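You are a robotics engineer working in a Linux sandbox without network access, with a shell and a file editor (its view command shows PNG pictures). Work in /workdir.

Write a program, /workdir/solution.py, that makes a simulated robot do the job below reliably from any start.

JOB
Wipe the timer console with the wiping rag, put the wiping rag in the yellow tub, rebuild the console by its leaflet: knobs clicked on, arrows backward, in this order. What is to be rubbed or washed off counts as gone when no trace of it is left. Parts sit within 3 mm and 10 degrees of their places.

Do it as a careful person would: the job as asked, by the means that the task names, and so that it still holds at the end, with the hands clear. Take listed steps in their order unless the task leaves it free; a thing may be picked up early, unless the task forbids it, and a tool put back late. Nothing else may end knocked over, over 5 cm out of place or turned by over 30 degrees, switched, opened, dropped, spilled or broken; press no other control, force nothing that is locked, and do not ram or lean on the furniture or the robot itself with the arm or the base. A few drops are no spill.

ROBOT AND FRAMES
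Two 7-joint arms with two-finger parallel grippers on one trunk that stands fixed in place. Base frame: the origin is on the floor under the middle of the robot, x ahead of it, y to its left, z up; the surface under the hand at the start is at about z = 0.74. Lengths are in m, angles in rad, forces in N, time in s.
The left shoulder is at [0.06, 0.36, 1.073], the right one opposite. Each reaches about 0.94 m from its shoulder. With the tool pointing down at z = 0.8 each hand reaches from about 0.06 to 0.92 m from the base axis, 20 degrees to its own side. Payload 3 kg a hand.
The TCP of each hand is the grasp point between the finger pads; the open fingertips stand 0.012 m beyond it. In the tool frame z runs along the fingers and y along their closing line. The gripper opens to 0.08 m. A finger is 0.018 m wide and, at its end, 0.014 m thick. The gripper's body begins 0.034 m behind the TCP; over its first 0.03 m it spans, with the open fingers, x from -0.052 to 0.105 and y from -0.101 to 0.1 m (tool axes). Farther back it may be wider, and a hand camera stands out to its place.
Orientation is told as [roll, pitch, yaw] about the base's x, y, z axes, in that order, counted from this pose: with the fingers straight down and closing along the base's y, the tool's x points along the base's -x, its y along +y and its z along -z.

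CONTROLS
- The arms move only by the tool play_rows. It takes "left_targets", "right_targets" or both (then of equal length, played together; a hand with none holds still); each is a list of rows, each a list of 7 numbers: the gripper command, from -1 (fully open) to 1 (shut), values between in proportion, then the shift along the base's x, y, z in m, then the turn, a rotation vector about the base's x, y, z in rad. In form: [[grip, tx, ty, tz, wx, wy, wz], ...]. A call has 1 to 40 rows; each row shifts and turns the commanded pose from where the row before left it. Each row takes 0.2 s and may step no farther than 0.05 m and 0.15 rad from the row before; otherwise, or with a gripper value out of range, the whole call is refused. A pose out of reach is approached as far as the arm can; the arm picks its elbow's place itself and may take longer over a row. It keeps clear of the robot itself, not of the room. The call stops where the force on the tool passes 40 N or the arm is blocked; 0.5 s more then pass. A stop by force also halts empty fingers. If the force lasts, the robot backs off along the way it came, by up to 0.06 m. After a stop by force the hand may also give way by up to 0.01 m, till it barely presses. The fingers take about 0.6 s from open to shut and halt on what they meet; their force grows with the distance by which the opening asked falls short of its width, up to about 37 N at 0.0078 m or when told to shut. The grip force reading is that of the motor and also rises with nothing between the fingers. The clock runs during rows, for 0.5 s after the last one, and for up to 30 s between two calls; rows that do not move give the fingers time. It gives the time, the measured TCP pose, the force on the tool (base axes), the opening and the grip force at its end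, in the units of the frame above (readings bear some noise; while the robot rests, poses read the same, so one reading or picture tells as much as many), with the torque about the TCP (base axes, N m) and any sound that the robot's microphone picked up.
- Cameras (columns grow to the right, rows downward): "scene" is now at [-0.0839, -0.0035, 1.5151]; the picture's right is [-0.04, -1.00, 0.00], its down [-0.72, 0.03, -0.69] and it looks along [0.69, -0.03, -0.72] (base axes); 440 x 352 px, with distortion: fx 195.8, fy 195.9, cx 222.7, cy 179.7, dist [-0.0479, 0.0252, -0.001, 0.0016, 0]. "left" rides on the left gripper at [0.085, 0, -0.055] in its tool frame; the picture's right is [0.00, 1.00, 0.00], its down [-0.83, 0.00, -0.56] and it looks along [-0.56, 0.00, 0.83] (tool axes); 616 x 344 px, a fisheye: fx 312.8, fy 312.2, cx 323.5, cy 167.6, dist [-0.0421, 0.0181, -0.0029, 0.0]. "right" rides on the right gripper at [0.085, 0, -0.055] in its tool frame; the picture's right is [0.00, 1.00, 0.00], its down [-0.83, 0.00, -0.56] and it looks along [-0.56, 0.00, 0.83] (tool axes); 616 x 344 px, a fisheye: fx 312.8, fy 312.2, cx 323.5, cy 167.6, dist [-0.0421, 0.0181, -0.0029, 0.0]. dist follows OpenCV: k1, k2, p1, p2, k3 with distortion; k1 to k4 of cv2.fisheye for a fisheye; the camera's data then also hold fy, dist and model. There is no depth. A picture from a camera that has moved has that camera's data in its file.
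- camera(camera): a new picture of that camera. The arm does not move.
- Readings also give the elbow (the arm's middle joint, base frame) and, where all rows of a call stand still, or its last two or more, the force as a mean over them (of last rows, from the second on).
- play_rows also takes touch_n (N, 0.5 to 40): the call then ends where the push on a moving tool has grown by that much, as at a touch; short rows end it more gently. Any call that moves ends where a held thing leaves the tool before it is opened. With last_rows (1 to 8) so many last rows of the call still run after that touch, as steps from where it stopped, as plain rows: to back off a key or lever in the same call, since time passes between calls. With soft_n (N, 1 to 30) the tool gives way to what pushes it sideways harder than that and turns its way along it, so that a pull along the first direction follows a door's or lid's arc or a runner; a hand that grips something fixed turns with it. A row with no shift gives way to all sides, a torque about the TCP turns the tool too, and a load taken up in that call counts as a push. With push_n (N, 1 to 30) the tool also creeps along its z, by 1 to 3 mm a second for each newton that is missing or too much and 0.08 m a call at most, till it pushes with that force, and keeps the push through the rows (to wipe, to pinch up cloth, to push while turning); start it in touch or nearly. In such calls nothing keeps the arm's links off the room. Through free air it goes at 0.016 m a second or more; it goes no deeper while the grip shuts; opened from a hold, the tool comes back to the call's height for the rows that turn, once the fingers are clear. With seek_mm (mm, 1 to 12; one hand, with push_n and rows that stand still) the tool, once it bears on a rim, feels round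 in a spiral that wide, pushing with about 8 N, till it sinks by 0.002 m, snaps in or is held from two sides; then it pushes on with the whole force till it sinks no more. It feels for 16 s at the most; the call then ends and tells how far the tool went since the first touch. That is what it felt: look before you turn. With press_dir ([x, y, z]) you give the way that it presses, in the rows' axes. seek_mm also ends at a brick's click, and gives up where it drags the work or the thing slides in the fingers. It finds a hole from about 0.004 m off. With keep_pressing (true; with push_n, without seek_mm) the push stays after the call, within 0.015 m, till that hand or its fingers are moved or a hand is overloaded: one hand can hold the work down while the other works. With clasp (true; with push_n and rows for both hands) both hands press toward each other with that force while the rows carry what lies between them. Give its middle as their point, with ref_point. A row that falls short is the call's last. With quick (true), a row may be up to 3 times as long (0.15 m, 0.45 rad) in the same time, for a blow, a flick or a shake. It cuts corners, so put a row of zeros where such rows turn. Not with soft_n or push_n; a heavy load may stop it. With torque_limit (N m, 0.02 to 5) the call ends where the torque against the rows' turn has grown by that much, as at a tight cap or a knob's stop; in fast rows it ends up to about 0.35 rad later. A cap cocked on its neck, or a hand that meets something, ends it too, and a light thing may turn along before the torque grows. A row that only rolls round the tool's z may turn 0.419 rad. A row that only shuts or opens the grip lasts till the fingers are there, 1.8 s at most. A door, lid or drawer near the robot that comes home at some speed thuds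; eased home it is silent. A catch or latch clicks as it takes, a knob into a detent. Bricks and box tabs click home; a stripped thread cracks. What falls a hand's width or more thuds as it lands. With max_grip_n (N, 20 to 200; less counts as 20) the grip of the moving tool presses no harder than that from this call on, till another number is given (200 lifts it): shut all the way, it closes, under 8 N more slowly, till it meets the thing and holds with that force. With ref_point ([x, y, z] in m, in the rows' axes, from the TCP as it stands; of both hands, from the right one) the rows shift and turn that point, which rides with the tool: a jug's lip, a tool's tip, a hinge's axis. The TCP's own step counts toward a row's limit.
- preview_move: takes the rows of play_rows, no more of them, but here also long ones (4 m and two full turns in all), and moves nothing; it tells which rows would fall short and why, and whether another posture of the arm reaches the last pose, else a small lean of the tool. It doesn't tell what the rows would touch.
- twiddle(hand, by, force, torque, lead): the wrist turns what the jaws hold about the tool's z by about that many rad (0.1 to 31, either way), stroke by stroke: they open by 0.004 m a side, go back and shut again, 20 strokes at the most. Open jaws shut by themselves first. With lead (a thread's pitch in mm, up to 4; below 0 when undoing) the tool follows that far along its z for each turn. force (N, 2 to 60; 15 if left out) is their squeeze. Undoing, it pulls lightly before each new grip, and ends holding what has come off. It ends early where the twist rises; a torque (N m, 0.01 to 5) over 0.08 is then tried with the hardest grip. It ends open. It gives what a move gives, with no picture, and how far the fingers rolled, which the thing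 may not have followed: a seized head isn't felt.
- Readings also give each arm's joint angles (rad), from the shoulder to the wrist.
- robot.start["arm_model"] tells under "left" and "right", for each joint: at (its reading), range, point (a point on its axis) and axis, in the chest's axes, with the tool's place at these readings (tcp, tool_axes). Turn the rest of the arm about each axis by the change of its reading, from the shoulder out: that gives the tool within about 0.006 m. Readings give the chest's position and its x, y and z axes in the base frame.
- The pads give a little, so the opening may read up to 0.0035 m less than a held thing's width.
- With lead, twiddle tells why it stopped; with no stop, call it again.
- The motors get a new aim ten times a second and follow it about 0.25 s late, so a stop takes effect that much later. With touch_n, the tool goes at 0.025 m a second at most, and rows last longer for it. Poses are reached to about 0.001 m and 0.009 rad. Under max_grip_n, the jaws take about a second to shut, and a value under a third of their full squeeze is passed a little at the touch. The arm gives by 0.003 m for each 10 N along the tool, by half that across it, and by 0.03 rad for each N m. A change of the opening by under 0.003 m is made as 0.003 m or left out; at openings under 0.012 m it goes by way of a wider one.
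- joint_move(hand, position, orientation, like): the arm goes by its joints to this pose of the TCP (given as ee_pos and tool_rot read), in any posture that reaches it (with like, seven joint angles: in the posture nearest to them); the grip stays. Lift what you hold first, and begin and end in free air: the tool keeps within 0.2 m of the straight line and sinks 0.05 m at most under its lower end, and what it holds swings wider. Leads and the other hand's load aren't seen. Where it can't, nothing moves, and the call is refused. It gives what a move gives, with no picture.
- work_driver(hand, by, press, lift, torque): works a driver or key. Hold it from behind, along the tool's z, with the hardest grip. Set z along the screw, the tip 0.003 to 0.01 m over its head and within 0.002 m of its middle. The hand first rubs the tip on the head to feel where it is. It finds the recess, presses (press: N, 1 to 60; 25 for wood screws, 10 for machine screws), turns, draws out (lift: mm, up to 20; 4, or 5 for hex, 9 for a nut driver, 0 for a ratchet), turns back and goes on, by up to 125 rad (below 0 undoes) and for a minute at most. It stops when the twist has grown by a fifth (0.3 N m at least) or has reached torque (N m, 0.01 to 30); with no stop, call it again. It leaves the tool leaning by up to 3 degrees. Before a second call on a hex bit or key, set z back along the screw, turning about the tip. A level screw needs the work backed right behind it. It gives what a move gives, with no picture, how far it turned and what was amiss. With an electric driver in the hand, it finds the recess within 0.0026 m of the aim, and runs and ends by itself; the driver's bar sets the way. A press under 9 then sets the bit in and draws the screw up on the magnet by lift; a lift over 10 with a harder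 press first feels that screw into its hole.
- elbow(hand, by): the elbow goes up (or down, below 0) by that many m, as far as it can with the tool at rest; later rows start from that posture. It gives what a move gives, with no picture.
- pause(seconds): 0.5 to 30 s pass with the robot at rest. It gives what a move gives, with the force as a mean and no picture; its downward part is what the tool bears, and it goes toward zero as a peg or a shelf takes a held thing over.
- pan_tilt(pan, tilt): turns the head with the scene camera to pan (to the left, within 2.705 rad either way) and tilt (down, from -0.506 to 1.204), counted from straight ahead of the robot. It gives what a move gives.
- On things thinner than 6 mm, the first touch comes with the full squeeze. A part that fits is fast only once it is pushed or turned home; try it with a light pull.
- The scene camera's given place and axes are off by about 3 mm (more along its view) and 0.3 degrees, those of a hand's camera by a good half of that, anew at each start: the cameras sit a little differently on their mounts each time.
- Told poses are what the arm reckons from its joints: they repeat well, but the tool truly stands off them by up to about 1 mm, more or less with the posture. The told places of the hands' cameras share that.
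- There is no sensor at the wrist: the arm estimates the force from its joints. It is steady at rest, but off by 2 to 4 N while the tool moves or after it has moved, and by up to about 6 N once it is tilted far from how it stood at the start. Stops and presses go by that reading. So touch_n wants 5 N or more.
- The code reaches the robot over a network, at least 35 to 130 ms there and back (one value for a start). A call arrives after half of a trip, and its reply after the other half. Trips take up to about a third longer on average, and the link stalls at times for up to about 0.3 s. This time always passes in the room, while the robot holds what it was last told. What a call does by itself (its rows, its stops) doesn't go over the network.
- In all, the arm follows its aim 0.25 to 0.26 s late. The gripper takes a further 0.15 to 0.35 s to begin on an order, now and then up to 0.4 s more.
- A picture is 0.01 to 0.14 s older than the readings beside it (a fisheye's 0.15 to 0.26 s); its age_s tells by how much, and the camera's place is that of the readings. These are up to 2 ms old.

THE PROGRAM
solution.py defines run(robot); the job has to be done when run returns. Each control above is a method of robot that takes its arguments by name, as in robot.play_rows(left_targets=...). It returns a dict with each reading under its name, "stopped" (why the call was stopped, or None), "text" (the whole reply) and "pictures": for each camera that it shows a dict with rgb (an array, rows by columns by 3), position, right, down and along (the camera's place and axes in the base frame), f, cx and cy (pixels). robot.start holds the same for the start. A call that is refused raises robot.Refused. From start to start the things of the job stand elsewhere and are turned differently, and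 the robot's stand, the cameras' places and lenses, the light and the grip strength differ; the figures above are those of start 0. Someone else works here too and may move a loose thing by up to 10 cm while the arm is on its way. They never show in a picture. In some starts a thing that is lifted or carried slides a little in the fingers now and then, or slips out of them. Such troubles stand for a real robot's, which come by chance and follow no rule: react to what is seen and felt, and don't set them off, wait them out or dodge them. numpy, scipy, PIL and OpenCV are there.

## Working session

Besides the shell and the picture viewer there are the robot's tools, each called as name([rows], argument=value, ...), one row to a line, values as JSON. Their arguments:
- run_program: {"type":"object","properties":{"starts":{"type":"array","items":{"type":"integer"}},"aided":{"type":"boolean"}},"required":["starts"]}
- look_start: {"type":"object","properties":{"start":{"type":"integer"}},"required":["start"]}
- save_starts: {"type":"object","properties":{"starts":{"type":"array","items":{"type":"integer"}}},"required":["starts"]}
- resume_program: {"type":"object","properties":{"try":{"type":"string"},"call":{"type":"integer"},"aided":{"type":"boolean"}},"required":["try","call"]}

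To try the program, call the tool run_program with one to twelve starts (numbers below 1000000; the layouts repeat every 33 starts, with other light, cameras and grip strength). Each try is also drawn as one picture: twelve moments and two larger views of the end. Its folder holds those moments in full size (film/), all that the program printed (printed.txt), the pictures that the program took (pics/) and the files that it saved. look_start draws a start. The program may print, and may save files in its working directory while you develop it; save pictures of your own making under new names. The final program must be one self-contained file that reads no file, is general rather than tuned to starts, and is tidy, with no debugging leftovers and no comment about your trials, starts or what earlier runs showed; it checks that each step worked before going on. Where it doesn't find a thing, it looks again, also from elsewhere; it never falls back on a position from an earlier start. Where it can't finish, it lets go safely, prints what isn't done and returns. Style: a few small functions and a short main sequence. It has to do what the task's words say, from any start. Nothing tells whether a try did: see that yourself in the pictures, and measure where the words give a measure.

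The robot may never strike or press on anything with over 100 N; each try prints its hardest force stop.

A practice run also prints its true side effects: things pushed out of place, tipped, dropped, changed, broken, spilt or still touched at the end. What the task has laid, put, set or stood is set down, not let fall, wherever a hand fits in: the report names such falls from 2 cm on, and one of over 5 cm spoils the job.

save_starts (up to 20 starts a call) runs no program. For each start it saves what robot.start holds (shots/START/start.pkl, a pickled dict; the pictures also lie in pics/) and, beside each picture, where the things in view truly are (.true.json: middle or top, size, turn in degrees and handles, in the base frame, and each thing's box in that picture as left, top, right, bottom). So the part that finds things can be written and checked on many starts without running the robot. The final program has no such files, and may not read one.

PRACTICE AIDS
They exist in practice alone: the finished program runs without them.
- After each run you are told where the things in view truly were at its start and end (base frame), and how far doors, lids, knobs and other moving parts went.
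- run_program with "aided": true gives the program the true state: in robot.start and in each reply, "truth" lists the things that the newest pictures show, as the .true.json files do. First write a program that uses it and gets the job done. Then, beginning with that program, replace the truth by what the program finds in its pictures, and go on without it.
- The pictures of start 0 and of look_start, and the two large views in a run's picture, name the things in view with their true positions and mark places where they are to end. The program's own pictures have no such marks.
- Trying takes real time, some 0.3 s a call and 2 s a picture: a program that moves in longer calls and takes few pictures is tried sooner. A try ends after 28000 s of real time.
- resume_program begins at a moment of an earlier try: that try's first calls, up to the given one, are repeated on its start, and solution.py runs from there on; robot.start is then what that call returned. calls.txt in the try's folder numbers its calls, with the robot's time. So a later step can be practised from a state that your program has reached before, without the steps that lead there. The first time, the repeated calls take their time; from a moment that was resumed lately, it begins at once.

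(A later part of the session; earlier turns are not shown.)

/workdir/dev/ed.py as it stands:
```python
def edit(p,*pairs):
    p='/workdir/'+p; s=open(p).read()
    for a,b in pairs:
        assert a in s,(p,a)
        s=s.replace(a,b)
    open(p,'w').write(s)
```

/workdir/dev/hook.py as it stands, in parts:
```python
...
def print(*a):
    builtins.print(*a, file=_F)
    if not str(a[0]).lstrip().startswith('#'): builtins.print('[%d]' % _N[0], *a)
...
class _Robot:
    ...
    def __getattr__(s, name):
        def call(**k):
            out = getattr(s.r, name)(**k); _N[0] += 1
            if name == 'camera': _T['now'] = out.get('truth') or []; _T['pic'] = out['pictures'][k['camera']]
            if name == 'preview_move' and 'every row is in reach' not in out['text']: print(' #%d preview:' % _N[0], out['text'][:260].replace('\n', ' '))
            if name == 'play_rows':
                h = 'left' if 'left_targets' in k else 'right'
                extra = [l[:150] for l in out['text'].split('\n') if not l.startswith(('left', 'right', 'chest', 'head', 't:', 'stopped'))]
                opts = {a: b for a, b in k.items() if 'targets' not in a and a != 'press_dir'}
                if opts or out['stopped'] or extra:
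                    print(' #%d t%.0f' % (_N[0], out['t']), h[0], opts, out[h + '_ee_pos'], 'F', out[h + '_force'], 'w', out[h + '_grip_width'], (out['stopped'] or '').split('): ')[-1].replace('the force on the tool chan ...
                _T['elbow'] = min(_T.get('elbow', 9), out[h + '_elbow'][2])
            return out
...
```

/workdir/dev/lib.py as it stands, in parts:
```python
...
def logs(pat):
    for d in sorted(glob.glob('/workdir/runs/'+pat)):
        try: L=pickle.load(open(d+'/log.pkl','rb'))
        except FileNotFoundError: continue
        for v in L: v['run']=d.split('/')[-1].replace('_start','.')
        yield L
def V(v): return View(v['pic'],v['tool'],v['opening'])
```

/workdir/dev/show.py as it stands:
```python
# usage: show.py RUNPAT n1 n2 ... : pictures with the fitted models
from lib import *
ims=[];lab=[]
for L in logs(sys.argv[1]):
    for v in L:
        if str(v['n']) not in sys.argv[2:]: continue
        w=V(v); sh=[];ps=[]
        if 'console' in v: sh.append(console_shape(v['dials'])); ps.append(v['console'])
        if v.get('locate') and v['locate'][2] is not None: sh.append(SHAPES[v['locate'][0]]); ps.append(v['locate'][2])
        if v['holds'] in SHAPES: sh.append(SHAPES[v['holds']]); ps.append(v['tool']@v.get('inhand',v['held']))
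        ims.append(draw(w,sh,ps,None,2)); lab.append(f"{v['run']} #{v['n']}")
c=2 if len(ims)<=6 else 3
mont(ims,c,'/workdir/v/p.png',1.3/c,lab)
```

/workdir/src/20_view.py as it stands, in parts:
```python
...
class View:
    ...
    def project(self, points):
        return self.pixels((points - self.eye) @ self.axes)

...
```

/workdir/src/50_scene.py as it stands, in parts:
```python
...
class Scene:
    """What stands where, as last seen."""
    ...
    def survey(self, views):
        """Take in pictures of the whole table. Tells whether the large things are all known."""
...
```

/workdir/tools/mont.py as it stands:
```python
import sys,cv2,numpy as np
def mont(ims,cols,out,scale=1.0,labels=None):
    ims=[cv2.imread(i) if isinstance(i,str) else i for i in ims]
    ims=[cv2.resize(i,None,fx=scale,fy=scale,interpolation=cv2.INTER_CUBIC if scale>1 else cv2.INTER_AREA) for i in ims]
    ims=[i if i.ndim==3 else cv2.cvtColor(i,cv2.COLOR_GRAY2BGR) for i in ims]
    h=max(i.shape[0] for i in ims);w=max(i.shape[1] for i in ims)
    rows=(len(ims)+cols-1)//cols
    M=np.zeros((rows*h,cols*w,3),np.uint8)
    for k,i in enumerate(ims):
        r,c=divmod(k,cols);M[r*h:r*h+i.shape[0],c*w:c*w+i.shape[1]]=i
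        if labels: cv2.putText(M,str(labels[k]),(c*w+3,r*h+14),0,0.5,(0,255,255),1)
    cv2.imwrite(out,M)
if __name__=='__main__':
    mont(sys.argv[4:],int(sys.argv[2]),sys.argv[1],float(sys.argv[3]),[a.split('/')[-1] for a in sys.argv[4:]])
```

```bash
cd /workdir && grep -v "stops so far" runs/015_start50/log.txt | cut -c1-260 | head -220
```

```text
#12 tub [0.205, 0.049, 0.218, 0.168, 0.242] [0.598 0.223]
#12 survey True [0.52, -0.187, 0.792] yaw 114 tilt 0 | err [-0.0, -0.8, 0.0] yaw 0 truetilt 0 {'red': [[0.76, -0.21]], 'green': [[0.77, 0.09]], 'blue': [[0.73, -0.07]], 'knob': [[0.74, -0.29], [0.7, -0.13], [0.79, -0.45], [0.5, -0.07], [0.57, -0.21], [0.54, -0
#16 locate red [0.175] [0.756, -0.208, 0.756] yaw -21 tilt 0 | err [0.8, -0.1, 0.5] yaw 0 truetilt 0
#19 locate red [0.175] [0.756, -0.208, 0.756] yaw -20 tilt 0 | err [0.7, -0.1, 0.5] yaw 1 truetilt 0
 #23 t33 r {'touch_n': 8} [0.7558, -0.2084, 0.7649] F [1.8, 0.1, 0.6] w 0.076 
#24 GRIP right red [0.7558, -0.2084, 0.7648] yaw 47 pitch -0 roll 0 w 0.0526 slant 0
#26 console [0.238] [0.52, -0.185, 0.79] yaw 114 tilt 0 | err [-0.4, 0.9, -1.9] yaw 0 truetilt 0
#26 in_hand red [0.113] moved [-1.4, -0.5, 2.3] [0.462, -0.075, 0.854] yaw 114 tilt 0 | err [-1.9, 1.1, -2.7] yaw 0 truetilt 0
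#26 aim red [0.4643, -0.074, 0.8059] yaw -178 pitch 0 roll -0
 #28 t43 r {'touch_n': 8} [0.4633, -0.0738, 0.8094] F [1.8, -1.9, -0.5] w 0.0526 TOUCH
#33 console [0.256] [0.519, -0.183, 0.79] yaw 113 tilt 0 | err [-0.6, 0.2, -2.2] yaw -0 truetilt 0
#33 seated red red True [0.256, 0.157] [0.466, -0.07, 0.794] yaw 113 tilt 0 | err [-1.0, 0.4, -1.7] yaw 4 truetilt 0
#36 locate green [0.188] [0.77, 0.094, 0.754] yaw 131 tilt 15 | err [1.1, 0.5, -1.8] yaw -0 truetilt 13
#40 locate green [0.156, 0.102] [0.769, 0.092, 0.757] yaw 131 tilt 13 | err [-0.0, -0.9, 0.9] yaw 0 truetilt 13
#43 locate green [0.159, 0.104] [0.768, 0.093, 0.757] yaw 132 tilt 12 | err [-0.7, -0.3, 1.1] yaw 1 truetilt 13
#49 GRIP left green [0.7701, 0.094, 0.7659] yaw -40 pitch 0 roll -10 w 0.0526 slant -1
#51 console [0.178] [0.518, -0.182, 0.794] yaw 112 tilt 0 | err [-1.8, 0.6, 2.2] yaw -1 truetilt 0
#51 in_hand green [-0.002] moved [0.1, -0.2, -0.5] [0.498, -0.148, 0.855] yaw 113 tilt 1 | err [-0.1, -0.5, 1.2] yaw 2 truetilt 2
#51 aim green [0.4975, -0.1476, 0.8074] yaw -61 pitch -2 roll 0
#57 console [0.246] [0.518, -0.182, 0.794] yaw 112 tilt 0 | err [-0.9, 0.6, 2.4] yaw -1 truetilt 0
#57 seated green green True [0.246, 0.088] [0.497, -0.148, 0.799] yaw 112 tilt 0 | err [-1.7, 1.3, 2.9] yaw 0 truetilt 0
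#60 locate blue [0.217] [0.731, -0.065, 0.756] yaw 2 tilt 0 | err [-0.1, 1.8, 0.5] yaw -0 truetilt 0
#64 locate blue [0.174] [0.713, -0.028, 0.756] yaw -4 tilt 0 | err [8.2, -18.7, 0.5] yaw 2 truetilt 0
#67 locate blue [0.187] [0.692, 0.02, 0.756] yaw -7 tilt 0 | err [0.6, -0.8, 0.5] yaw -1 truetilt 0
#73 GRIP right blue [0.6914, 0.0205, 0.7662] yaw 69 pitch -0 roll 0 w 0.0515 slant -0
#75 console [0.442] [0.52, -0.183, 0.79] yaw 113 tilt 0 | err [0.7, 0.2, -2.1] yaw -0 truetilt 0
#75 in_hand blue [0.098] moved [-2.5, -0.7, 4.8] [0.527, -0.226, 0.853] yaw 112 tilt 1 | err [-1.8, 0.5, -3.6] yaw 0 truetilt 1
#75 aim blue [0.5337, -0.227, 0.8082] yaw -173 pitch 1 roll 0
#82 console [0.437] [0.519, -0.183, 0.79] yaw 113 tilt 0 | err [0.3, 0.3, -2.2] yaw -0 truetilt 0
#82 seated blue blue True [0.437, 0.159] [0.531, -0.227, 0.794] yaw 113 tilt 0 | err [0.0, 0.4, -1.7] yaw -0 truetilt 0
#85 locate knob [0.156] [0.748, -0.293, 0.763] yaw -7 tilt 0 | err [1.1, -0.5, 0.0] yaw 1 truetilt 0
#88 locate knob [0.157] [0.748, -0.293, 0.763] yaw -8 tilt 0 | err [0.6, -0.4, 0.0] yaw -0 truetilt 0
#93 GRIP right knob [0.7472, -0.2935, 0.7718] yaw 82 pitch 0 roll 0 w 0.0115 slant 0
#95 console [0.36] [0.519, -0.183, 0.79] yaw 112 tilt 0 | err [0.2, 0.5, -2.2] yaw -1 truetilt 0
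#95 in_hand knob [0.053] moved [-4.6, -0.4, 4.2] [0.461, -0.071, 0.866] yaw 112 tilt 0 | err [-3.9, -1.4, -4.6] yaw -1 truetilt 0
#95 aim red [0.4703, -0.0679, 0.823] yaw -158 pitch -0 roll 0
#104 console [0.323] [0.519, -0.183, 0.79] yaw 112 tilt 0 | err [-0.6, 0.2, -2.2] yaw 0 truetilt 0
#104 seated knob red False [0.323, 0.035] [0.466, -0.069, 0.81] yaw 112 tilt 0 | err [-12.7, 0.5, -8.2] yaw 8 truetilt 28
#107 console [0.241] [0.521, -0.184, 0.791] yaw 112 tilt 0 | err [1.1, -0.8, -1.4] yaw 0 truetilt 0
#107 seated knob red False [0.241, 0.065] [0.468, -0.071, 0.811] yaw 112 tilt 0 | err [-11.2, -0.6, -7.4] yaw 8 truetilt 28
#110 console [0.334] [0.521, -0.184, 0.789] yaw 112 tilt 0 | err [0.7, -0.7, -2.6] yaw 0 truetilt 0
#110 seated knob red False [0.334, 0.026] [0.468, -0.07, 0.809] yaw 112 tilt 0 | err [-11.3, -0.4, -8.6] yaw 8 truetilt 28
mount: the knob does not sit right
#121 tub [0.2, 0.048, 0.165, 0.166, 0.221] [0.597 0.224]
#121 survey True [0.52, -0.183, 0.792] yaw 112 tilt 0 | err [-0.3, -0.4, 0.0] yaw 0 truetilt 0 {'red': [[0.47, -0.07]], 'green': [[0.5, -0.15]], 'blue': [[0.53, -0.23]], 'knob': [[0.7, -0.12], [0.79, -0.45], [0.49, -0.07], [0.33, -0.34], [0.43, 0.0], [0.54, -0
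#125 locate knob [0.161] [0.704, -0.127, 0.763] yaw 176 tilt 0 | err [1.0, -1.2, 0.0] yaw 1 truetilt 0
#128 locate knob [0.161] [0.704, -0.126, 0.763] yaw 175 tilt 0 | err [0.8, 0.1, 0.0] yaw 0 truetilt 0
#134 GRIP right knob [0.7035, -0.1257, 0.7716] yaw 85 pitch 0 roll 0 w 0.0115 slant 0
#136 console [0.314] [0.521, -0.183, 0.79] yaw 113 tilt 0 | err [0.7, -0.3, -2.1] yaw 1 truetilt 0
#136 in_hand knob [0.082] moved [-2.7, -0.7, 3.1] [0.469, -0.07, 0.869] yaw 112 tilt 0 | err [2.4, -0.1, -3.3] yaw 0 truetilt 0
#136 aim red [0.4645, -0.0705, 0.822] yaw 23 pitch -0 roll 0
#143 console [0.262] [0.522, -0.184, 0.79] yaw 112 tilt 0 | err [0.8, -0.3, -2.1] yaw 0 truetilt 0
#143 seated knob red True [0.262, 0.158] [0.469, -0.071, 0.81] yaw 112 tilt 0 | err [0.3, -0.7, -2.1] yaw 0 truetilt 0
#146 locate knob [0.121] [0.787, -0.446, 0.756] yaw -31 tilt 34 | err [1.0, -0.1, -2.4] yaw -3 truetilt 34
#149 locate knob [0.114] [0.786, -0.445, 0.756] yaw -31 tilt 35 | err [0.4, 1.1, -1.9] yaw -3 truetilt 34
#154 GRIP right knob [0.7926, -0.4435, 0.7676] yaw 59 pitch -10 roll 20 w 0.0115 slant -30
#154 aim green None
#161 SET DOWN [0.3644, 0.1391, 0.8138] yaw 75 pitch -30 roll 0 tilt 1
#164 locate knob [0.149] [0.366, 0.139, 0.751] yaw -15 tilt 0 | err [1.3, -1.0, 0.0] yaw -0 truetilt 0
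#167 locate knob [0.158] [0.366, 0.139, 0.751] yaw -15 tilt 0 | err [0.8, -1.1, 0.0] yaw -0 truetilt 0
#172 GRIP right knob [0.3664, 0.1396, 0.7601] yaw 75 pitch 0 roll 0 w 0.0115 slant -0
#174 console [0.397] [0.521, -0.183, 0.79] yaw 113 tilt 0 | err [-0.3, 1.3, -2.2] yaw 1 truetilt 0
#174 in_hand knob [0.062] moved [-0.6, -0.5, 2.5] [0.499, -0.15, 0.867] yaw 112 tilt 0 | err [-1.8, 0.5, -2.3] yaw -0 truetilt 1
#174 aim green [0.5006, -0.1483, 0.8213] yaw -157 pitch -0 roll -0
#182 console [0.358] [0.526, -0.184, 0.79] yaw 111 tilt 0 | err [-0.6, 0.4, -2.2] yaw 0 truetilt 0
#182 seated knob green True [0.358, 0.126] [0.506, -0.148, 0.81] yaw 111 tilt 0 | err [-0.7, 0.5, -2.2] yaw -1 truetilt 0
#185 locate knob [0.157] [0.513, -0.074, 0.807] yaw 102 tilt 25 | err [0.8, -0.4, -2.4] yaw 0 truetilt 27
#188 locate knob [0.165] [0.511, -0.075, 0.806] yaw 102 tilt 27 | err [-0.5, -0.9, -2.9] yaw -0 truetilt 27
#193 GRIP right knob [0.5162, -0.0744, 0.8158] yaw 19 pitch 20 roll 10 w 0.0115 slant -6
#195 console [0.331] [0.528, -0.185, 0.79] yaw 111 tilt 0 | err [0.7, -0.6, -2.3] yaw 0 truetilt 0
#195 in_hand knob [0.08] moved [-2.0, -0.9, 1.9] [0.539, -0.227, 0.867] yaw 111 tilt 0 | err [3.1, 0.6, -3.7] yaw -1 truetilt 1
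#195 aim blue [0.5362, -0.2287, 0.8211] yaw 21 pitch -6 roll 0
#202 console [0.28] [0.528, -0.185, 0.79] yaw 111 tilt 0 | err [0.8, -0.2, -2.3] yaw 0 truetilt 0
#202 seated knob blue True [0.28, 0.164] [0.538, -0.229, 0.81] yaw 111 tilt 0 | err [0.5, -0.3, -2.3] yaw -1 truetilt 0
calls 202 pictures 44 lowest elbow 1.0919 cpu 23
```

```bash
cd /workdir && grep "stops so far" runs/015_start50/log.txt | sed 's/stops so far[^ ]*//' | cut -c1-330 | head -50; grep -n "#7[6-9] \|#8[0-9] " runs/015_start50/log.txt | cut -c1-400
```

```text
 #29 t52 r {'push_n': 8, 'seek_mm': 4} [0.4629, -0.0699, 0.8005] F [0.8, -1.7, 0.0] w 0.0518 the force on the tool passed its limit at 40 N (the readings are from after the stop) the right tool went since the first touch: [0.0007, 0.0038, -0.0013]  1, the hardest at 40 N
 #30 t53 r {} [0.4628, -0.0701, 0.8006] F [0.8, -1.8, 0.4] w 0.0659   1, the hardest at 40 N
 #31 t55 r {} [0.4622, -0.0696, 0.8506] F [-0.1, -1.5, -1.1] w 0.0659   1, the hardest at 40 N
 #32 t56 r {} [0.4622, -0.0697, 0.8506] F [-0.3, -1.4, -1.1] w 0.0799   1, the hardest at 40 N
 #35 t59 r {} [0.7372, 0.0876, 0.8389] F [0.6, -1.4, 0.1] w 0.0799   1, the hardest at 40 N
 #37 t66 r {} [0.33, -0.4795, 1.1017] F [0.7, -0.1, 0.1] w 0.0799   1, the hardest at 40 N
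 #39 t70 l {} [0.7714, 0.0954, 0.8125] F [0.9, -0.2, -0.3] w 0.0799   1, the hardest at 40 N
 #42 t73 l {} [0.7702, 0.0931, 0.8163] F [1.2, 0.1, -0.6] w 0.0799   1, the hardest at 40 N
 #45 t75 l {} [0.7696, 0.0935, 0.8156] F [0.8, 0.1, -0.4] w 0.0799   1, the hardest at 40 N
 #46 t76 l {} [0.7696, 0.0935, 0.816] F [1.0, 0.1, -0.3] w 0.076   1, the hardest at 40 N
 #47 t78 l {} [0.769, 0.0937, 0.7959] F [-0.4, -0.7, 0.7] w 0.076   1, the hardest at 40 N
 #48 t80 l {'touch_n': 8} [0.7701, 0.0939, 0.766] F [0.1, -1.0, -0.1] w 0.076   1, the hardest at 40 N
 #49 t81 l {} [0.7701, 0.094, 0.7659] F [-0.1, -1.1, 0.1] w 0.0526   1, the hardest at 40 N
 #50 t84 l {} [0.4981, -0.1485, 0.8639] F [0.7, -0.7, 0.2] w 0.0526   1, the hardest at 40 N
 #52 t86 l {} [0.4979, -0.1476, 0.8307] F [0.6, -0.2, 0.2] w 0.0526   1, the hardest at 40 N
 #53 t88 l {'touch_n': 8} [0.4982, -0.148, 0.8071] F [0.2, 0.2, 1.6] w 0.0522 TOUCH  1, the hardest at 40 N
 #54 t90 l {} [0.4982, -0.148, 0.807] F [0.2, 0.0, 0.8] w 0.0662   1, the hardest at 40 N
 #55 t91 l {} [0.4981, -0.1485, 0.8571] F [-0.2, -0.8, 0.3] w 0.0662   1, the hardest at 40 N
 #56 t92 l {} [0.4979, -0.1485, 0.8571] F [-0.1, -0.8, 0.2] w 0.0799   1, the hardest at 40 N
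 #59 t97 l {} [0.6993, -0.0865, 0.8391] F [1.7, -0.4, 0.3] w 0.0799   1, the hardest at 40 N
 #61 t103 l {} [0.3289, 0.4792, 1.0988] F [2.1, -1.3, -0.4] w 0.0799   1, the hardest at 40 N
 #63 t107 r {} [0.7302, -0.065, 0.8146] F [1.0, -0.1, -0.6] w 0.0799   1, the hardest at 40 N
 #66 t109 r {} [0.7134, -0.0274, 0.8169] F [0.9, -1.9, -0.4] w 0.0799   1, the hardest at 40 N
 #69 t111 r {} [0.6918, 0.0201, 0.815] F [1.4, -0.8, -1.0] w 0.0799   1, the hardest at 40 N
 #70 t112 r {} [0.6918, 0.02, 0.815] F [1.6, -0.7, -1.0] w 0.076   1, the hardest at 40 N
 #71 t113 r {} [0.6915, 0.0197, 0.7949] F [0.6, -1.2, 0.1] w 0.076   1, the hardest at 40 N
 #72 t115 r {'touch_n': 8} [0.6914, 0.0205, 0.7662] F [0.7, -0.4, -2.0] w 0.076   1, the hardest at 40 N
 #73 t117 r {} [0.6914, 0.0205, 0.7662] F [0.9, -0.3, -2.1] w 0.0515   1, the hardest at 40 N
 #74 t121 r {} [0.5298, -0.2269, 0.8672] F [1.7, 0.0, -0.3] w 0.0515   1, the hardest at 40 N
 #76 t123 r {} [0.533, -0.2271, 0.8321] F [0.3, -1.6, -0.1] w 0.0515   1, the hardest at 40 N
 #77 t124 r {'touch_n': 8} [0.534, -0.2274, 0.8156] F [0.9, 0.5, 0.5] w 0.0515 TOUCH  1, the hardest at 40 N
 #78 t129 r {'push_n': 8, 'seek_mm': 4} [0.531, -0.2269, 0.8063] F [0.9, -0.7, -0.2] w 0.0515 it sank and bears again, or is held from two sides the right tool went since the first touch: [-0.0031, 0.0005, -0.0093]  1, the hardest at 40 N
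 #79 t130 r {} [0.531, -0.2269, 0.8063] F [0.7, -0.6, -0.1] w 0.0655   1, the hardest at 40 N
 #80 t132 r {} [0.531, -0.2271, 0.8563] F [0.6, -1.4, -1.8] w 0.0655   1, the hardest at 40 N
 #81 t133 r {} [0.531, -0.2272, 0.8562] F [0.5, -1.4, -2.1] w 0.0796   1, the hardest at 40 N
 #84 t136 r {} [0.7407, -0.2896, 0.8468] F [1.4, -1.0, -0.9] w 0.0796   1, the hardest at 40 N
 #87 t140 r {} [0.7483, -0.2936, 0.8222] F [1.4, -0.8, 0.4] w 0.0796   1, the hardest at 40 N
 #90 t142 r {} [0.7483, -0.2937, 0.8224] F [1.4, -0.7, 0.4] w 0.0436   1, the hardest at 40 N
 #91 t143 r {} [0.7473, -0.2934, 0.8012] F [0.7, -1.5, -0.5] w 0.0436   1, the hardest at 40 N
 #92 t146 r {'touch_n': 8} [0.7472, -0.2935, 0.7719] F [0.5, -1.0, -1.6] w 0.0436   1, the hardest at 40 N
 #93 t147 r {} [0.7472, -0.2935, 0.7718] F [0.6, -1.1, -1.7] w 0.0115   1, the hardest at 40 N
 #94 t152 r {} [0.4655, -0.07, 0.8796] F [0.7, -1.2, -0.4] w 0.0115   1, the hardest at 40 N
 #96 t153 r {} [0.47, -0.0672, 0.8464] F [-0.5, -1.4, -0.5] w 0.0115   1, the hardest at 40 N
 #97 t155 r {'touch_n': 8} [0.4699, -0.068, 0.8266] F [1.4, -0.3, 0.7] w 0.0115 TOUCH  1, the hardest at 40 N
 #98 t157 r {'push_n': 30} [0.4714, -0.0671, 0.8249] F [-2.8, -4.4, 30.2] w 0.0115   1, the hardest at 40 N
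 #99 t158 r {'touch_n': 5} [0.4707, -0.068, 0.8252] F [0.3, -0.4, 2.3] w 0.0115 TOUCH  1, the hardest at 40 N
 #100 t160 r {'push_n': 30} [0.4709, -0.0678, 0.8251] F [-5.2, -6.1, 28.9] w 0.0115   1, the hardest at 40 N
 #101 t163 r {} [0.4716, -0.0678, 0.8251] F [0.5, -1.8, -0.2] w 0.0295   1, the hardest at 40 N
 #102 t164 r {} [0.4702, -0.068, 0.865] F [0.8, -0.7, -1.8] w 0.0295   1, the hardest at 40 N
 #103 t166 r {} [0.47, -0.0681, 0.8649] F [1.3, -1.0, -1.6] w 0.0799   1, the hardest at 40 N
58: #76 t123 r {} [0.533, -0.2271, 0.8321] F [0.3, -1.6, -0.1] w 0.0515  stops so far: 1, the hardest at 40 N
59: #77 t124 r {'touch_n': 8} [0.534, -0.2274, 0.8156] F [0.9, 0.5, 0.5] w 0.0515 TOUCH stops so far: 1, the hardest at 40 N
60: #78 t129 r {'push_n': 8, 'seek_mm': 4} [0.531, -0.2269, 0.8063] F [0.9, -0.7, -0.2] w 0.0515 it sank and bears again, or is held from two sides the right tool went since the first touch: [-0.0031, 0.0005, -0.0093] stops so far: 1, the hardest at 40 N
61: #79 t130 r {} [0.531, -0.2269, 0.8063] F [0.7, -0.6, -0.1] w 0.0655  stops so far: 1, the hardest at 40 N
62: #80 t132 r {} [0.531, -0.2271, 0.8563] F [0.6, -1.4, -1.8] w 0.0655  stops so far: 1, the hardest at 40 N
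63: #81 t133 r {} [0.531, -0.2272, 0.8562] F [0.5, -1.4, -2.1] w 0.0796  stops so far: 1, the hardest at 40 N
64:#82 console [0.437] [0.519, -0.183, 0.79] yaw 113 tilt 0 | err [0.3, 0.3, -2.2] yaw -0 truetilt 0
65:#82 seated blue blue True [0.437, 0.159] [0.531, -0.227, 0.794] yaw 113 tilt 0 | err [0.0, 0.4, -1.7] yaw -0 truetilt 0
66: #84 t136 r {} [0.7407, -0.2896, 0.8468] F [1.4, -1.0, -0.9] w 0.0796  stops so far: 1, the hardest at 40 N
67:#85 locate knob [0.156] [0.748, -0.293, 0.763] yaw -7 tilt 0 | err [1.1, -0.5, 0.0] yaw 1 truetilt 0
68: #87 t140 r {} [0.7483, -0.2936, 0.8222] F [1.4, -0.8, 0.4] w 0.0796  stops so far: 1, the hardest at 40 N
69:#88 locate knob [0.157] [0.748, -0.293, 0.763] yaw -8 tilt 0 | err [0.6, -0.4, 0.0] yaw -0 truetilt 0
```

```bash
cd /workdir && cat runs/015_start50/printed.txt | head -30; sed -n 40,56p runs/015_start50/calls.txt | cut -c1-250
```

```text
[110] mount: the knob does not sit right
[202] calls 202 pictures 44 lowest elbow 1.0919 cpu 23
40 70.2 s camera
41 71.0 s preview_move
42 73.1 s play_rows
43 73.2 s camera
44 74.3 s preview_move
45 75.3 s play_rows
46 76.5 s play_rows
47 77.5 s play_rows
48 79.5 s play_rows
49 81.2 s play_rows
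50 84.2 s play_rows
51 84.3 s camera
52 85.8 s play_rows
53 88.0 s play_rows
54 89.7 s play_rows
55 91.1 s play_rows
56 92.5 s play_rows
```

```bash
cd /workdir && python3 - <<'E'
import sys; sys.path.insert(0,'dev')
from ed import edit
edit('dev/hook.py',("('left', 'right', 'chest', 'head', 't:', 'stopped')","('left', 'right', 'chest', 'head', 't:', 'stopped', 'stops so far')"))
E
grep -v "^ #" runs/015_start33/log.txt | grep -v "console \[\|aim \|tub \[" | cut -c1-220 | sed -n 14,90p
```

```text
#63 GRIP right blue [0.6413, -0.0201, 0.7653] yaw 70 pitch 0 roll 0 w 0.0533 slant 0
#65 in_hand blue [0.09] moved [0.5, -0.9, 0.8] [0.596, -0.259, 0.856] yaw -86 tilt 1 | err [0.0, -2.1, -0.5] yaw -1 truetilt 0
#71 seated blue blue True [0.252, 0.155] [0.595, -0.255, 0.797] yaw -90 tilt 0 | err [-0.7, -1.3, 1.3] yaw -1 truetilt 0
#74 locate knob [0.089, 0.059] [0.786, -0.43, 0.758] yaw 13 tilt 37 | err [-0.4, -1.6, 0.2] yaw 4 truetilt 33
#77 locate knob [0.106] [0.786, -0.431, 0.758] yaw 6 tilt 35 | err [0.4, -3.1, -0.2] yaw -3 truetilt 33
#83 GRIP right knob [0.7932, -0.4298, 0.768] yaw 6 pitch 10 roll -0 w 0.0307 slant -25
#90 SET DOWN [0.3999, -0.1001, 0.8141] yaw 135 pitch -25 roll 0 tilt 0
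#93 locate knob [0.155] [0.402, -0.101, 0.751] yaw 136 tilt 0 | err [2.3, -0.7, 0.0] yaw -0 truetilt 0
#96 locate knob [0.165] [0.401, -0.102, 0.751] yaw 135 tilt 0 | err [1.5, -1.9, 0.0] yaw -1 truetilt 0
#101 GRIP right knob [0.4021, -0.1017, 0.7607] yaw 45 pitch 1 roll 0 w 0.0118 slant -0
#103 in_hand knob [0.07] moved [-1.9, -1.2, 1.8] [0.594, -0.424, 0.871] yaw -90 tilt 0 | err [-2.2, 0.0, -1.0] yaw 1 truetilt 0
#111 seated knob red True [0.37, 0.146] [0.597, -0.425, 0.812] yaw -90 tilt 0 | err [-0.1, -1.2, 0.4] yaw -0 truetilt 0
#114 locate knob [0.062, 0.109] [0.81, -0.211, 0.75] yaw 0 tilt 124 | err [2.1, -1.9, -0.9] yaw 178 truetilt 122
#117 locate knob [0.077, 0.096] [0.809, -0.212, 0.751] yaw -176 tilt 124 | err [0.8, -2.5, -0.3] yaw 2 truetilt 122
#123 GRIP right knob [0.8, -0.2127, 0.7575] yaw 4 pitch 0 roll -0 w 0.031 slant -124
#130 SET DOWN [0.4076, -0.1081, 0.8071] yaw 135 pitch -25 roll 0 tilt 99
#133 locate knob [0.071, 0.094] [0.392, -0.095, 0.75] yaw -35 tilt 124 | err [1.9, -0.2, -1.3] yaw -1 truetilt 122
#137 locate knob [0.019, 0.041, 0.007, 0.012] None
#140 locate knob [0.009, -0.006, -0.015, -0.008] None
#144 locate knob [0.156] [0.685, -0.552, 0.763] yaw 39 tilt 0 | err [-0.8, -1.7, 0.0] yaw -2 truetilt 0
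#147 locate knob [0.151] [0.685, -0.551, 0.763] yaw 40 tilt 0 | err [-1.3, -1.3, 0.0] yaw -1 truetilt 0
#150 locate knob [0.152] [0.687, -0.551, 0.763] yaw 40 tilt 0 | err [1.4, -1.0, 0.0] yaw -1 truetilt 0
#155 GRIP right knob [0.687, -0.551, 0.7722] yaw 130 pitch -0 roll -0 w 0.0118 slant -0
#157 in_hand knob [0.083] moved [-0.7, -1.4, -0.4] [0.598, -0.341, 0.873] yaw -90 tilt 0 | err [0.2, -2.4, 0.1] yaw -0 truetilt 0
#165 seated knob green True [0.33, 0.164] [0.596, -0.342, 0.812] yaw -90 tilt 0 | err [-0.2, -1.4, 0.2] yaw -0 truetilt 0
#168 locate knob [0.004, 0.003, 0.015, 0.017] None
#171 locate knob [0.049, 0.052] [0.603, -0.205, 0.809] yaw 4 tilt 61 | err [7.0, 136.2, -2.7] yaw 94 truetilt 0
#174 locate knob [] None
#177 locate knob [0.092, 0.092] [0.4, -0.102, 0.76] yaw -153 tilt 42 | err [10.0, -6.7, 9.4] yaw -119 truetilt 122
#180 locate knob [0.052, 0.077] [0.39, -0.096, 0.75] yaw 145 tilt 121 | err [-0.3, -1.4, -1.4] yaw 179 truetilt 122
#184 locate knob [0.016, 0.046, 0.013, 0.013] None
#187 locate knob [0.042, 0.08] [0.39, -0.095, 0.749] yaw -27 tilt 121 | err [0.3, -0.0, -1.7] yaw 7 truetilt 122
#190 locate knob [0.017, 0.042, 0.008, 0.011] None
#193 locate knob [0.055, 0.083] [0.39, -0.094, 0.749] yaw -35 tilt 121 | err [0.2, 0.9, -2.2] yaw -1 truetilt 122
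#196 locate knob [0.025, 0.046, 0.001, 0.014] None
#199 locate knob [0.044, 0.086] [0.39, -0.094, 0.749] yaw -32 tilt 121 | err [0.3, 0.6, -2.2] yaw 2 truetilt 122
mount: the knob does not stay in its place
#210 survey True [0.59, -0.303, 0.792] yaw -90 tilt 0 | err [-0.0, -1.9, 0.0] yaw 0 truetilt 0 {'red': [[0.6, -0.43]], 'green': [[0.6, -0.34]], 'blue': [[0.59, -0.26]], 'knob': [[0.39, -0.1], [0.36, 0.52]]}
#213 locate knob [0.048, 0.066] [0.39, -0.097, 0.75] yaw 155 tilt 121 | err [0.4, -1.6, -0.9] yaw -171 truetilt 122
#217 locate knob [0.034, 0.045, 0.002, 0.011] None
#220 locate knob [0.035, 0.066] [0.39, -0.095, 0.749] yaw 149 tilt 121 | err [-0.3, 0.4, -2.2] yaw -177 truetilt 122
#223 locate knob [0.038, 0.044, 0.004, 0.009] None
#226 locate knob [0.053, 0.082] [0.39, -0.094, 0.747] yaw 144 tilt 121 | err [-0.3, 1.4, -3.5] yaw 178 truetilt 122
#229 locate knob [0.032, 0.039, 0.004, 0.008] None
#232 locate knob [0.058, 0.087] [0.39, -0.094, 0.749] yaw -29 tilt 121 | err [-0.0, 1.2, -2.4] yaw 5 truetilt 122
#235 locate knob [0.028, 0.04, -0.003, 0.0] None
#238 locate knob [0.058, 0.085] [0.39, -0.094, 0.747] yaw 144 tilt 121 | err [-0.1, 0.8, -3.6] yaw 178 truetilt 122
#241 locate knob [-0.002, -0.004, 0.01, 0.01] None
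#244 locate knob [0.034, 0.065] [0.391, -0.095, 0.75] yaw -29 tilt 125 | err [1.2, -0.1, -0.7] yaw 5 truetilt 122
mount: the knob does not stay in its place
#255 survey True [0.589, -0.302, 0.792] yaw -90 tilt 0 | err [-0.5, -1.0, 0.0] yaw -0 truetilt 0 {'red': [[0.6, -0.43]], 'green': [[0.6, -0.34]], 'blue': [[0.59, -0.26]], 'knob': [[0.39, -0.1], [0.31, -0.35], [0.97, 0.08
#258 locate knob [0.049, 0.077] [0.391, -0.097, 0.75] yaw -36 tilt 122 | err [1.1, -1.7, -1.3] yaw -2 truetilt 122
#262 locate knob [0.033, 0.048, -0.004, -0.004] None
#265 locate knob [0.044, 0.073] [0.39, -0.094, 0.748] yaw 149 tilt 121 | err [0.1, 1.2, -3.1] yaw -177 truetilt 122
#268 locate knob [0.034, 0.042, -0.006, -0.003] None
#271 locate knob [0.049, 0.075] [0.39, -0.094, 0.748] yaw -32 tilt 121 | err [-0.1, 1.0, -3.4] yaw 2 truetilt 122
#274 locate knob [0.034, 0.046, -0.009, -0.0] None
#277 locate knob [0.028, 0.063] [0.391, -0.095, 0.75] yaw 154 tilt 124 | err [1.0, -0.1, -1.2] yaw -172 truetilt 122
#280 locate knob [0.032, 0.048, -0.004, -0.002] None
#283 locate knob [0.048, 0.075] [0.39, -0.094, 0.748] yaw 147 tilt 123 | err [-0.2, 0.7, -3.1] yaw -179 truetilt 122
#286 locate knob [0.039, 0.046, -0.006, -0.004] None
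#289 locate knob [0.046, 0.051] [0.391, -0.095, 0.748] yaw 146 tilt 122 | err [0.6, 0.3, -2.5] yaw -180 truetilt 122
mount: the knob does not stay in its place
#300 survey True [0.589, -0.302, 0.792] yaw -90 tilt 0 | err [-0.6, -1.0, 0.0] yaw 0 truetilt 0 {'red': [[0.6, -0.43]], 'green': [[0.6, -0.34]], 'blue': [[0.6, -0.26]], 'knob': [[0.39, -0.1], [0.81, -0.62], [0.44, -0.82]
#303 locate knob [0.055, 0.082] [0.392, -0.096, 0.75] yaw 150 tilt 122 | err [2.0, -1.3, -1.1] yaw -176 truetilt 122
#307 locate knob [-0.004, -0.001, 0.007, 0.01] None
#310 locate knob [0.05, 0.077] [0.39, -0.094, 0.747] yaw 145 tilt 121 | err [0.2, 0.7, -3.7] yaw 179 truetilt 122
#313 locate knob [0.034, 0.047, -0.004, -0.001] None
#316 locate knob [0.049, 0.073] [0.391, -0.094, 0.747] yaw 142 tilt 121 | err [0.7, 1.5, -3.5] yaw 176 truetilt 122
#319 locate knob [0.033, 0.043, -0.003, -0.001] None
#322 locate knob [0.046, 0.074] [0.39, -0.094, 0.748] yaw 150 tilt 121 | err [-0.0, 0.7, -2.8] yaw -176 truetilt 122
#325 locate knob [0.033, 0.044, 0.0, -0.001] None
#328 locate knob [0.039, 0.048, -0.004, 0.0] None
#332 locate knob [-0.001, 0.012, 0.009, 0.015] None
#335 locate knob [-0.013, 0.001, -0.006, -0.003] None
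#339 locate knob [0.032, 0.024, 0.018, 0.031] None
#343 locate knob [0.016, 0.011, 0.008, 0.015] None
```

```bash
cd /workdir/dev && python3 show.py '015_start33' 114 133 137 171 177 184 && echo ok
```

```text
ok
```

View /workdir/v/p.png

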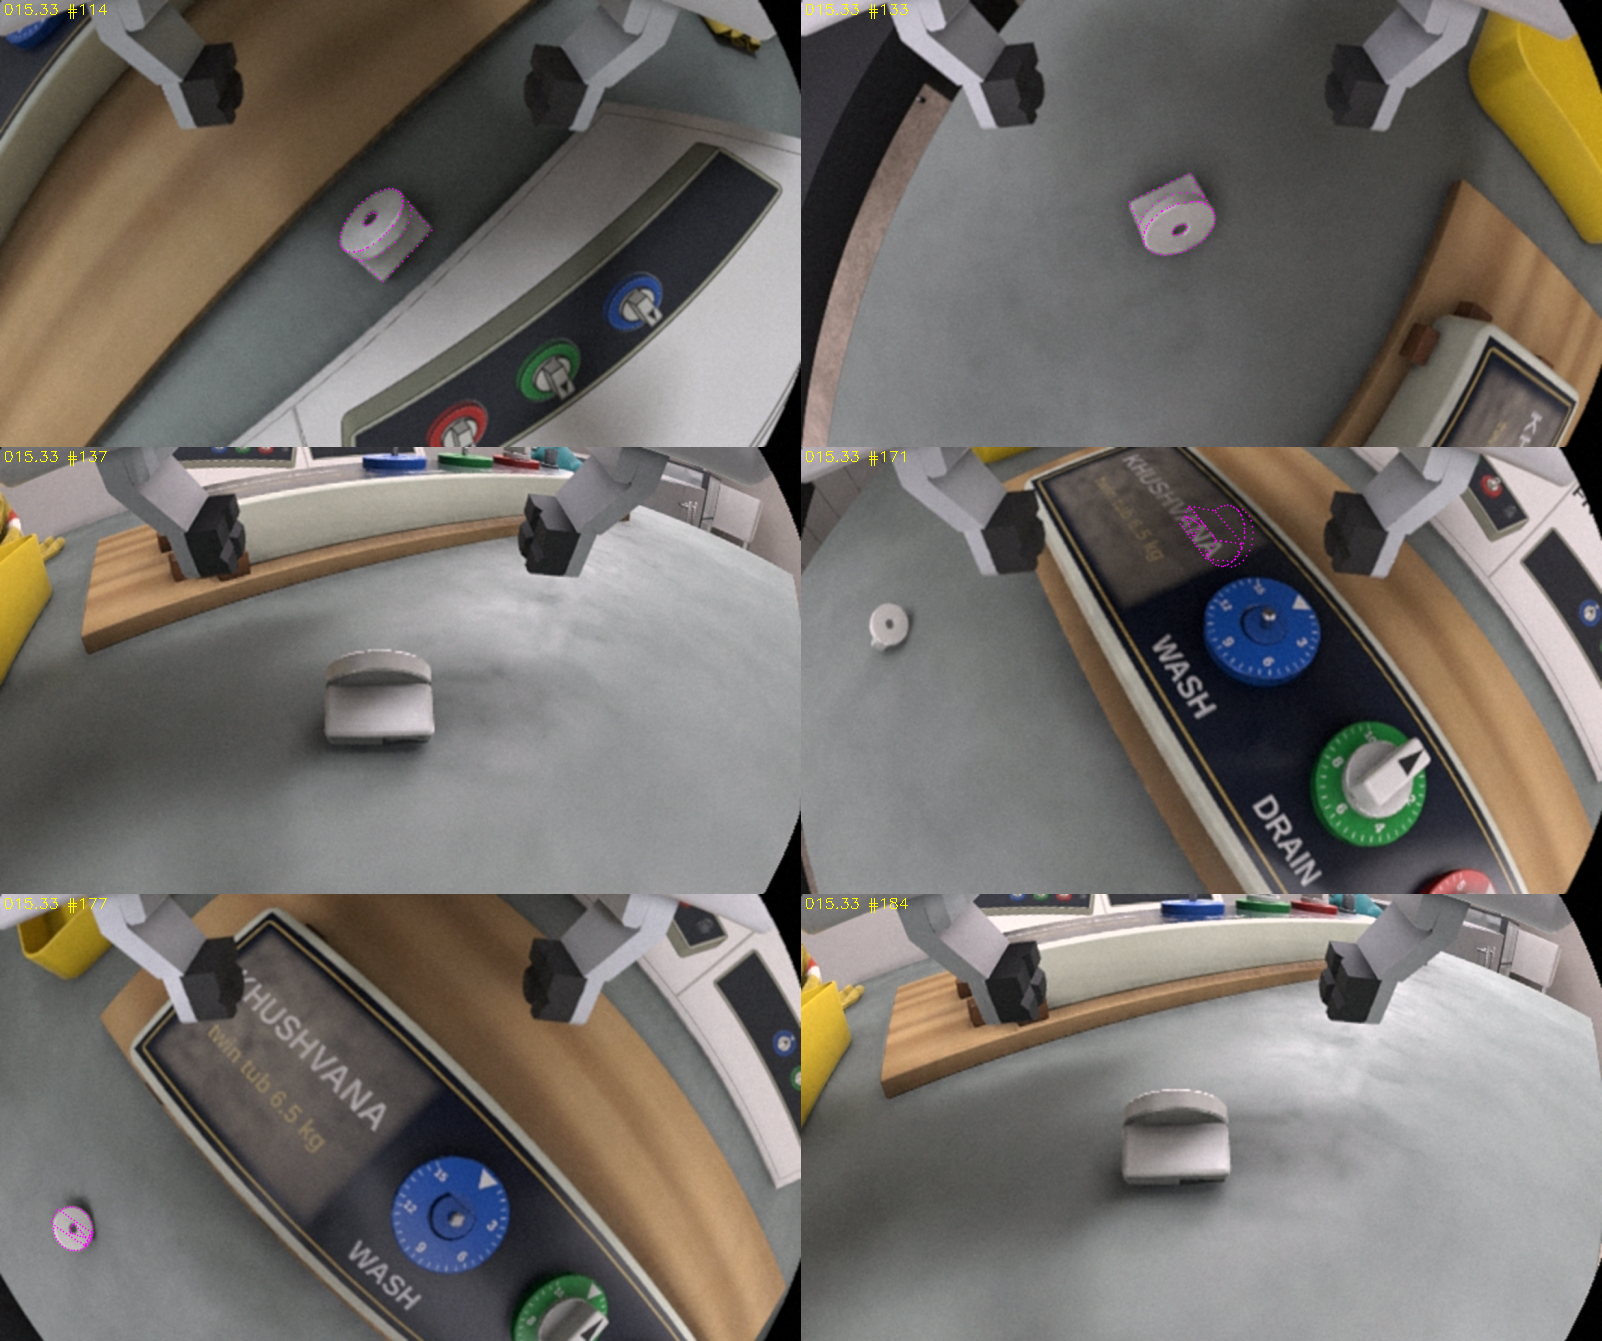

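```bash
cd /workdir/dev && cat > b1.py <<'E'
from lib import *
import pickle
# collect the knob-locating pictures with the scene as it was then
cases=[]
for L in logs('01[345]_*'):
    S=Scene(); sv=[]; 
    for i,v in enumerate(L):
        if 'survey' in v:
            S.dials,S.knobs=[list(x) for x in v['survey']]
            S.survey([V(u) for u in L[i-4:i+1]])
        if 'console' in v: S.console=v['console']; S.dials=v['dials']; S.knobs=list(v['knobs'])
        if 'locate' in v and v['locate'][0]=='knob':
            import copy
            cases.append(dict(v=v,console=S.console,tub=S.tub,fixed=S.fixed.z.astype(np.float16),clothes=S.clothes.z.astype(np.float16),dials=list(S.dials),knobs=list(S.knobs)))
print(len(cases))
uniq={}
for c in cases:
    for k in ('fixed','clothes'):
        c[k]=uniq.setdefault(c[k].tobytes(),c[k])
pickle.dump(cases,open('kc.pkl','wb'))
for c in cases:
    v=c['v']; near=v['locate'][1]
    t=[t for t in v['truth'] if t['name']=='timer knob' and 'centre' in t and np.linalg.norm(t['centre']-near)<0.03]
    if t and t[0]['tilt']>60 and v['n']%3==0:
        w=V(v); p=w.project(np.array(t[0]['centre'])).astype(int)
        im=w.image; k=im[p[1]-6:p[1]+7,p[0]-6:p[0]+7].reshape(-1,3).mean(0); b=im[max(p[1]-50,0):p[1]+50,p[0]+55:p[0]+70].reshape(-1,3).mean(0)
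        print(v['run'],v['n'],np.round(k,2),np.round(b,2),round(float((k[0]-k[1])/k.mean()-(b[0]-b[1])/b.mean()),3))
E
time python3 b1.py; cat t2.py | head -40
```

```text
115
015.33 114 [0.57 0.57 0.57] [0.32 0.31 0.28] -0.047
015.33 117 [0.3  0.29 0.29] [0.18 0.18 0.17] 0.037
015.33 180 [0.77 0.74 0.75] [0.45 0.45 0.45] 0.045
015.33 213 [0.67 0.64 0.65] [0.4  0.39 0.39] 0.041
015.33 258 [0.76 0.72 0.73] [0.5 0.5 0.5] 0.043
015.33 303 [0.74 0.71 0.72] [0.5 0.5 0.5] 0.046
015.65 147 [0.41 0.41 0.4 ] [0.56 0.56 0.56] 0.018
015.65 150 [0.67 0.65 0.65] [0.49 0.49 0.49] 0.042
015.65 180 [0.69 0.67 0.68] [0.43 0.43 0.43] 0.046
015.65 183 [0.41 0.4  0.39] [0.49 0.49 0.49] 0.026
015.65 186 [0.73 0.71 0.72] [0.47 0.47 0.47] 0.04
015.65 189 [0.4  0.39 0.38] [0.51 0.51 0.51] 0.023
015.65 192 [0.95 0.92 0.93] [0.42 0.43 0.43] 0.044
015.65 195 [0.83 0.79 0.79] [0.41 0.41 0.41] 0.05
from lib import *
def dial(colour,R=.027,r=.0105,flat=.0075,m0=.018,m1=.0255,mw=.0047):
    faces = [outline(edge, level(z, z < 0), colour, st) for z in (0.0045, -0.0045)
             for edge,st in ((circle(R),.004*R/.027), (d_shape(r, flat)[::-1],.004*r/.0105))]
    mark = outline([(0, m0), (-mw, m1), (mw, m1)], level(0.0045), colour, (2*mw+2*np.hypot(mw,m1-m0))/14, 2)
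    return Shape([*faces, mark, wall(R, -0.0045, 0.0045, colour, 36)],lambda x, y, z: (abs(z) < 0.0045) & (abs(np.hypot(x, y) - 0.019) < 0.008))
cases=[]
for D in dataset():
    for i,v in enumerate(D['views']):
        if v['tag']=='survey' or 'dial' not in v['tag'][0]: continue
        c=np.array(v['tag'][1]); tr=[t for t in v['truth'] if t['name']==v['tag'][0]][0]
        if tr['tilt']>1: continue
        col=tr['name'].split()[0]
        P,q=fit(SHAPES[col],v['view'],pose(c,yawed(np.radians(tr['yaw']))),0.002,(0,0,0.03))
        cases.append((v['view'],P,col,c,tr['yaw']))
par=dict(r=.0105,flat=.0075,m0=.018,m1=.0255,mw=.0047)
def total(par):
    sh={c:dial(c,**par) for c in BOSSES}; return np.mean([sh[c].match(v,P[None],P[None,None],1.2)[0,0] for v,P,c,*_ in cases])
for it in range(3):
    for k in par:
        ds=np.linspace(-.0008,.0008,9); s=[total({**par,k:par[k]+d}) for d in ds]
        par[k]+=ds[np.argmax(np.convolve(np.pad(s,1,'edge'),[1,2,1],'valid'))]
    cases=[(v,fit(dial(c,**par),v,P,0.0007,(0,0,0.02),None,((1.2,1,10),))[0],c,*r) for v,P,c,*r in cases]
    print({k:round(float(x)*1000,1) for k,x in par.items()},total(par))
print('z err',np.round([1000*(P[2,3]-0.7565) for v,P,*_ in cases],1)); print('yaw err',np.round([np.degrees(wrap(np.radians(yaw_of(P)-y))) for v,P,c,_,y in cases],1))
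# console
cs=[]
for D in dataset():
    t=[t for t in D['truth'] if t['name']=='timer console'][0]
    for i in (2,3,4):
        v=D['views'][i]['view']; C=pose([*t['centre'][:2],FACE],yawed(np.radians(t['yaw'])))
        P,q=fit(SHAPES['console'],v,C,0.003,(0.02,0.01,0.01),None,((3,1,6),(1.2,1,20)))
        print(D['name'],i,np.round((P[:3,3]-C[:3,3])*1000,1),round(yaw_of(P)-t['yaw'],2),np.round(np.degrees(P[:2,2]),1),round(q,3))
real	0m41.430s
user	0m41.326s
sys	0m1.982s
```

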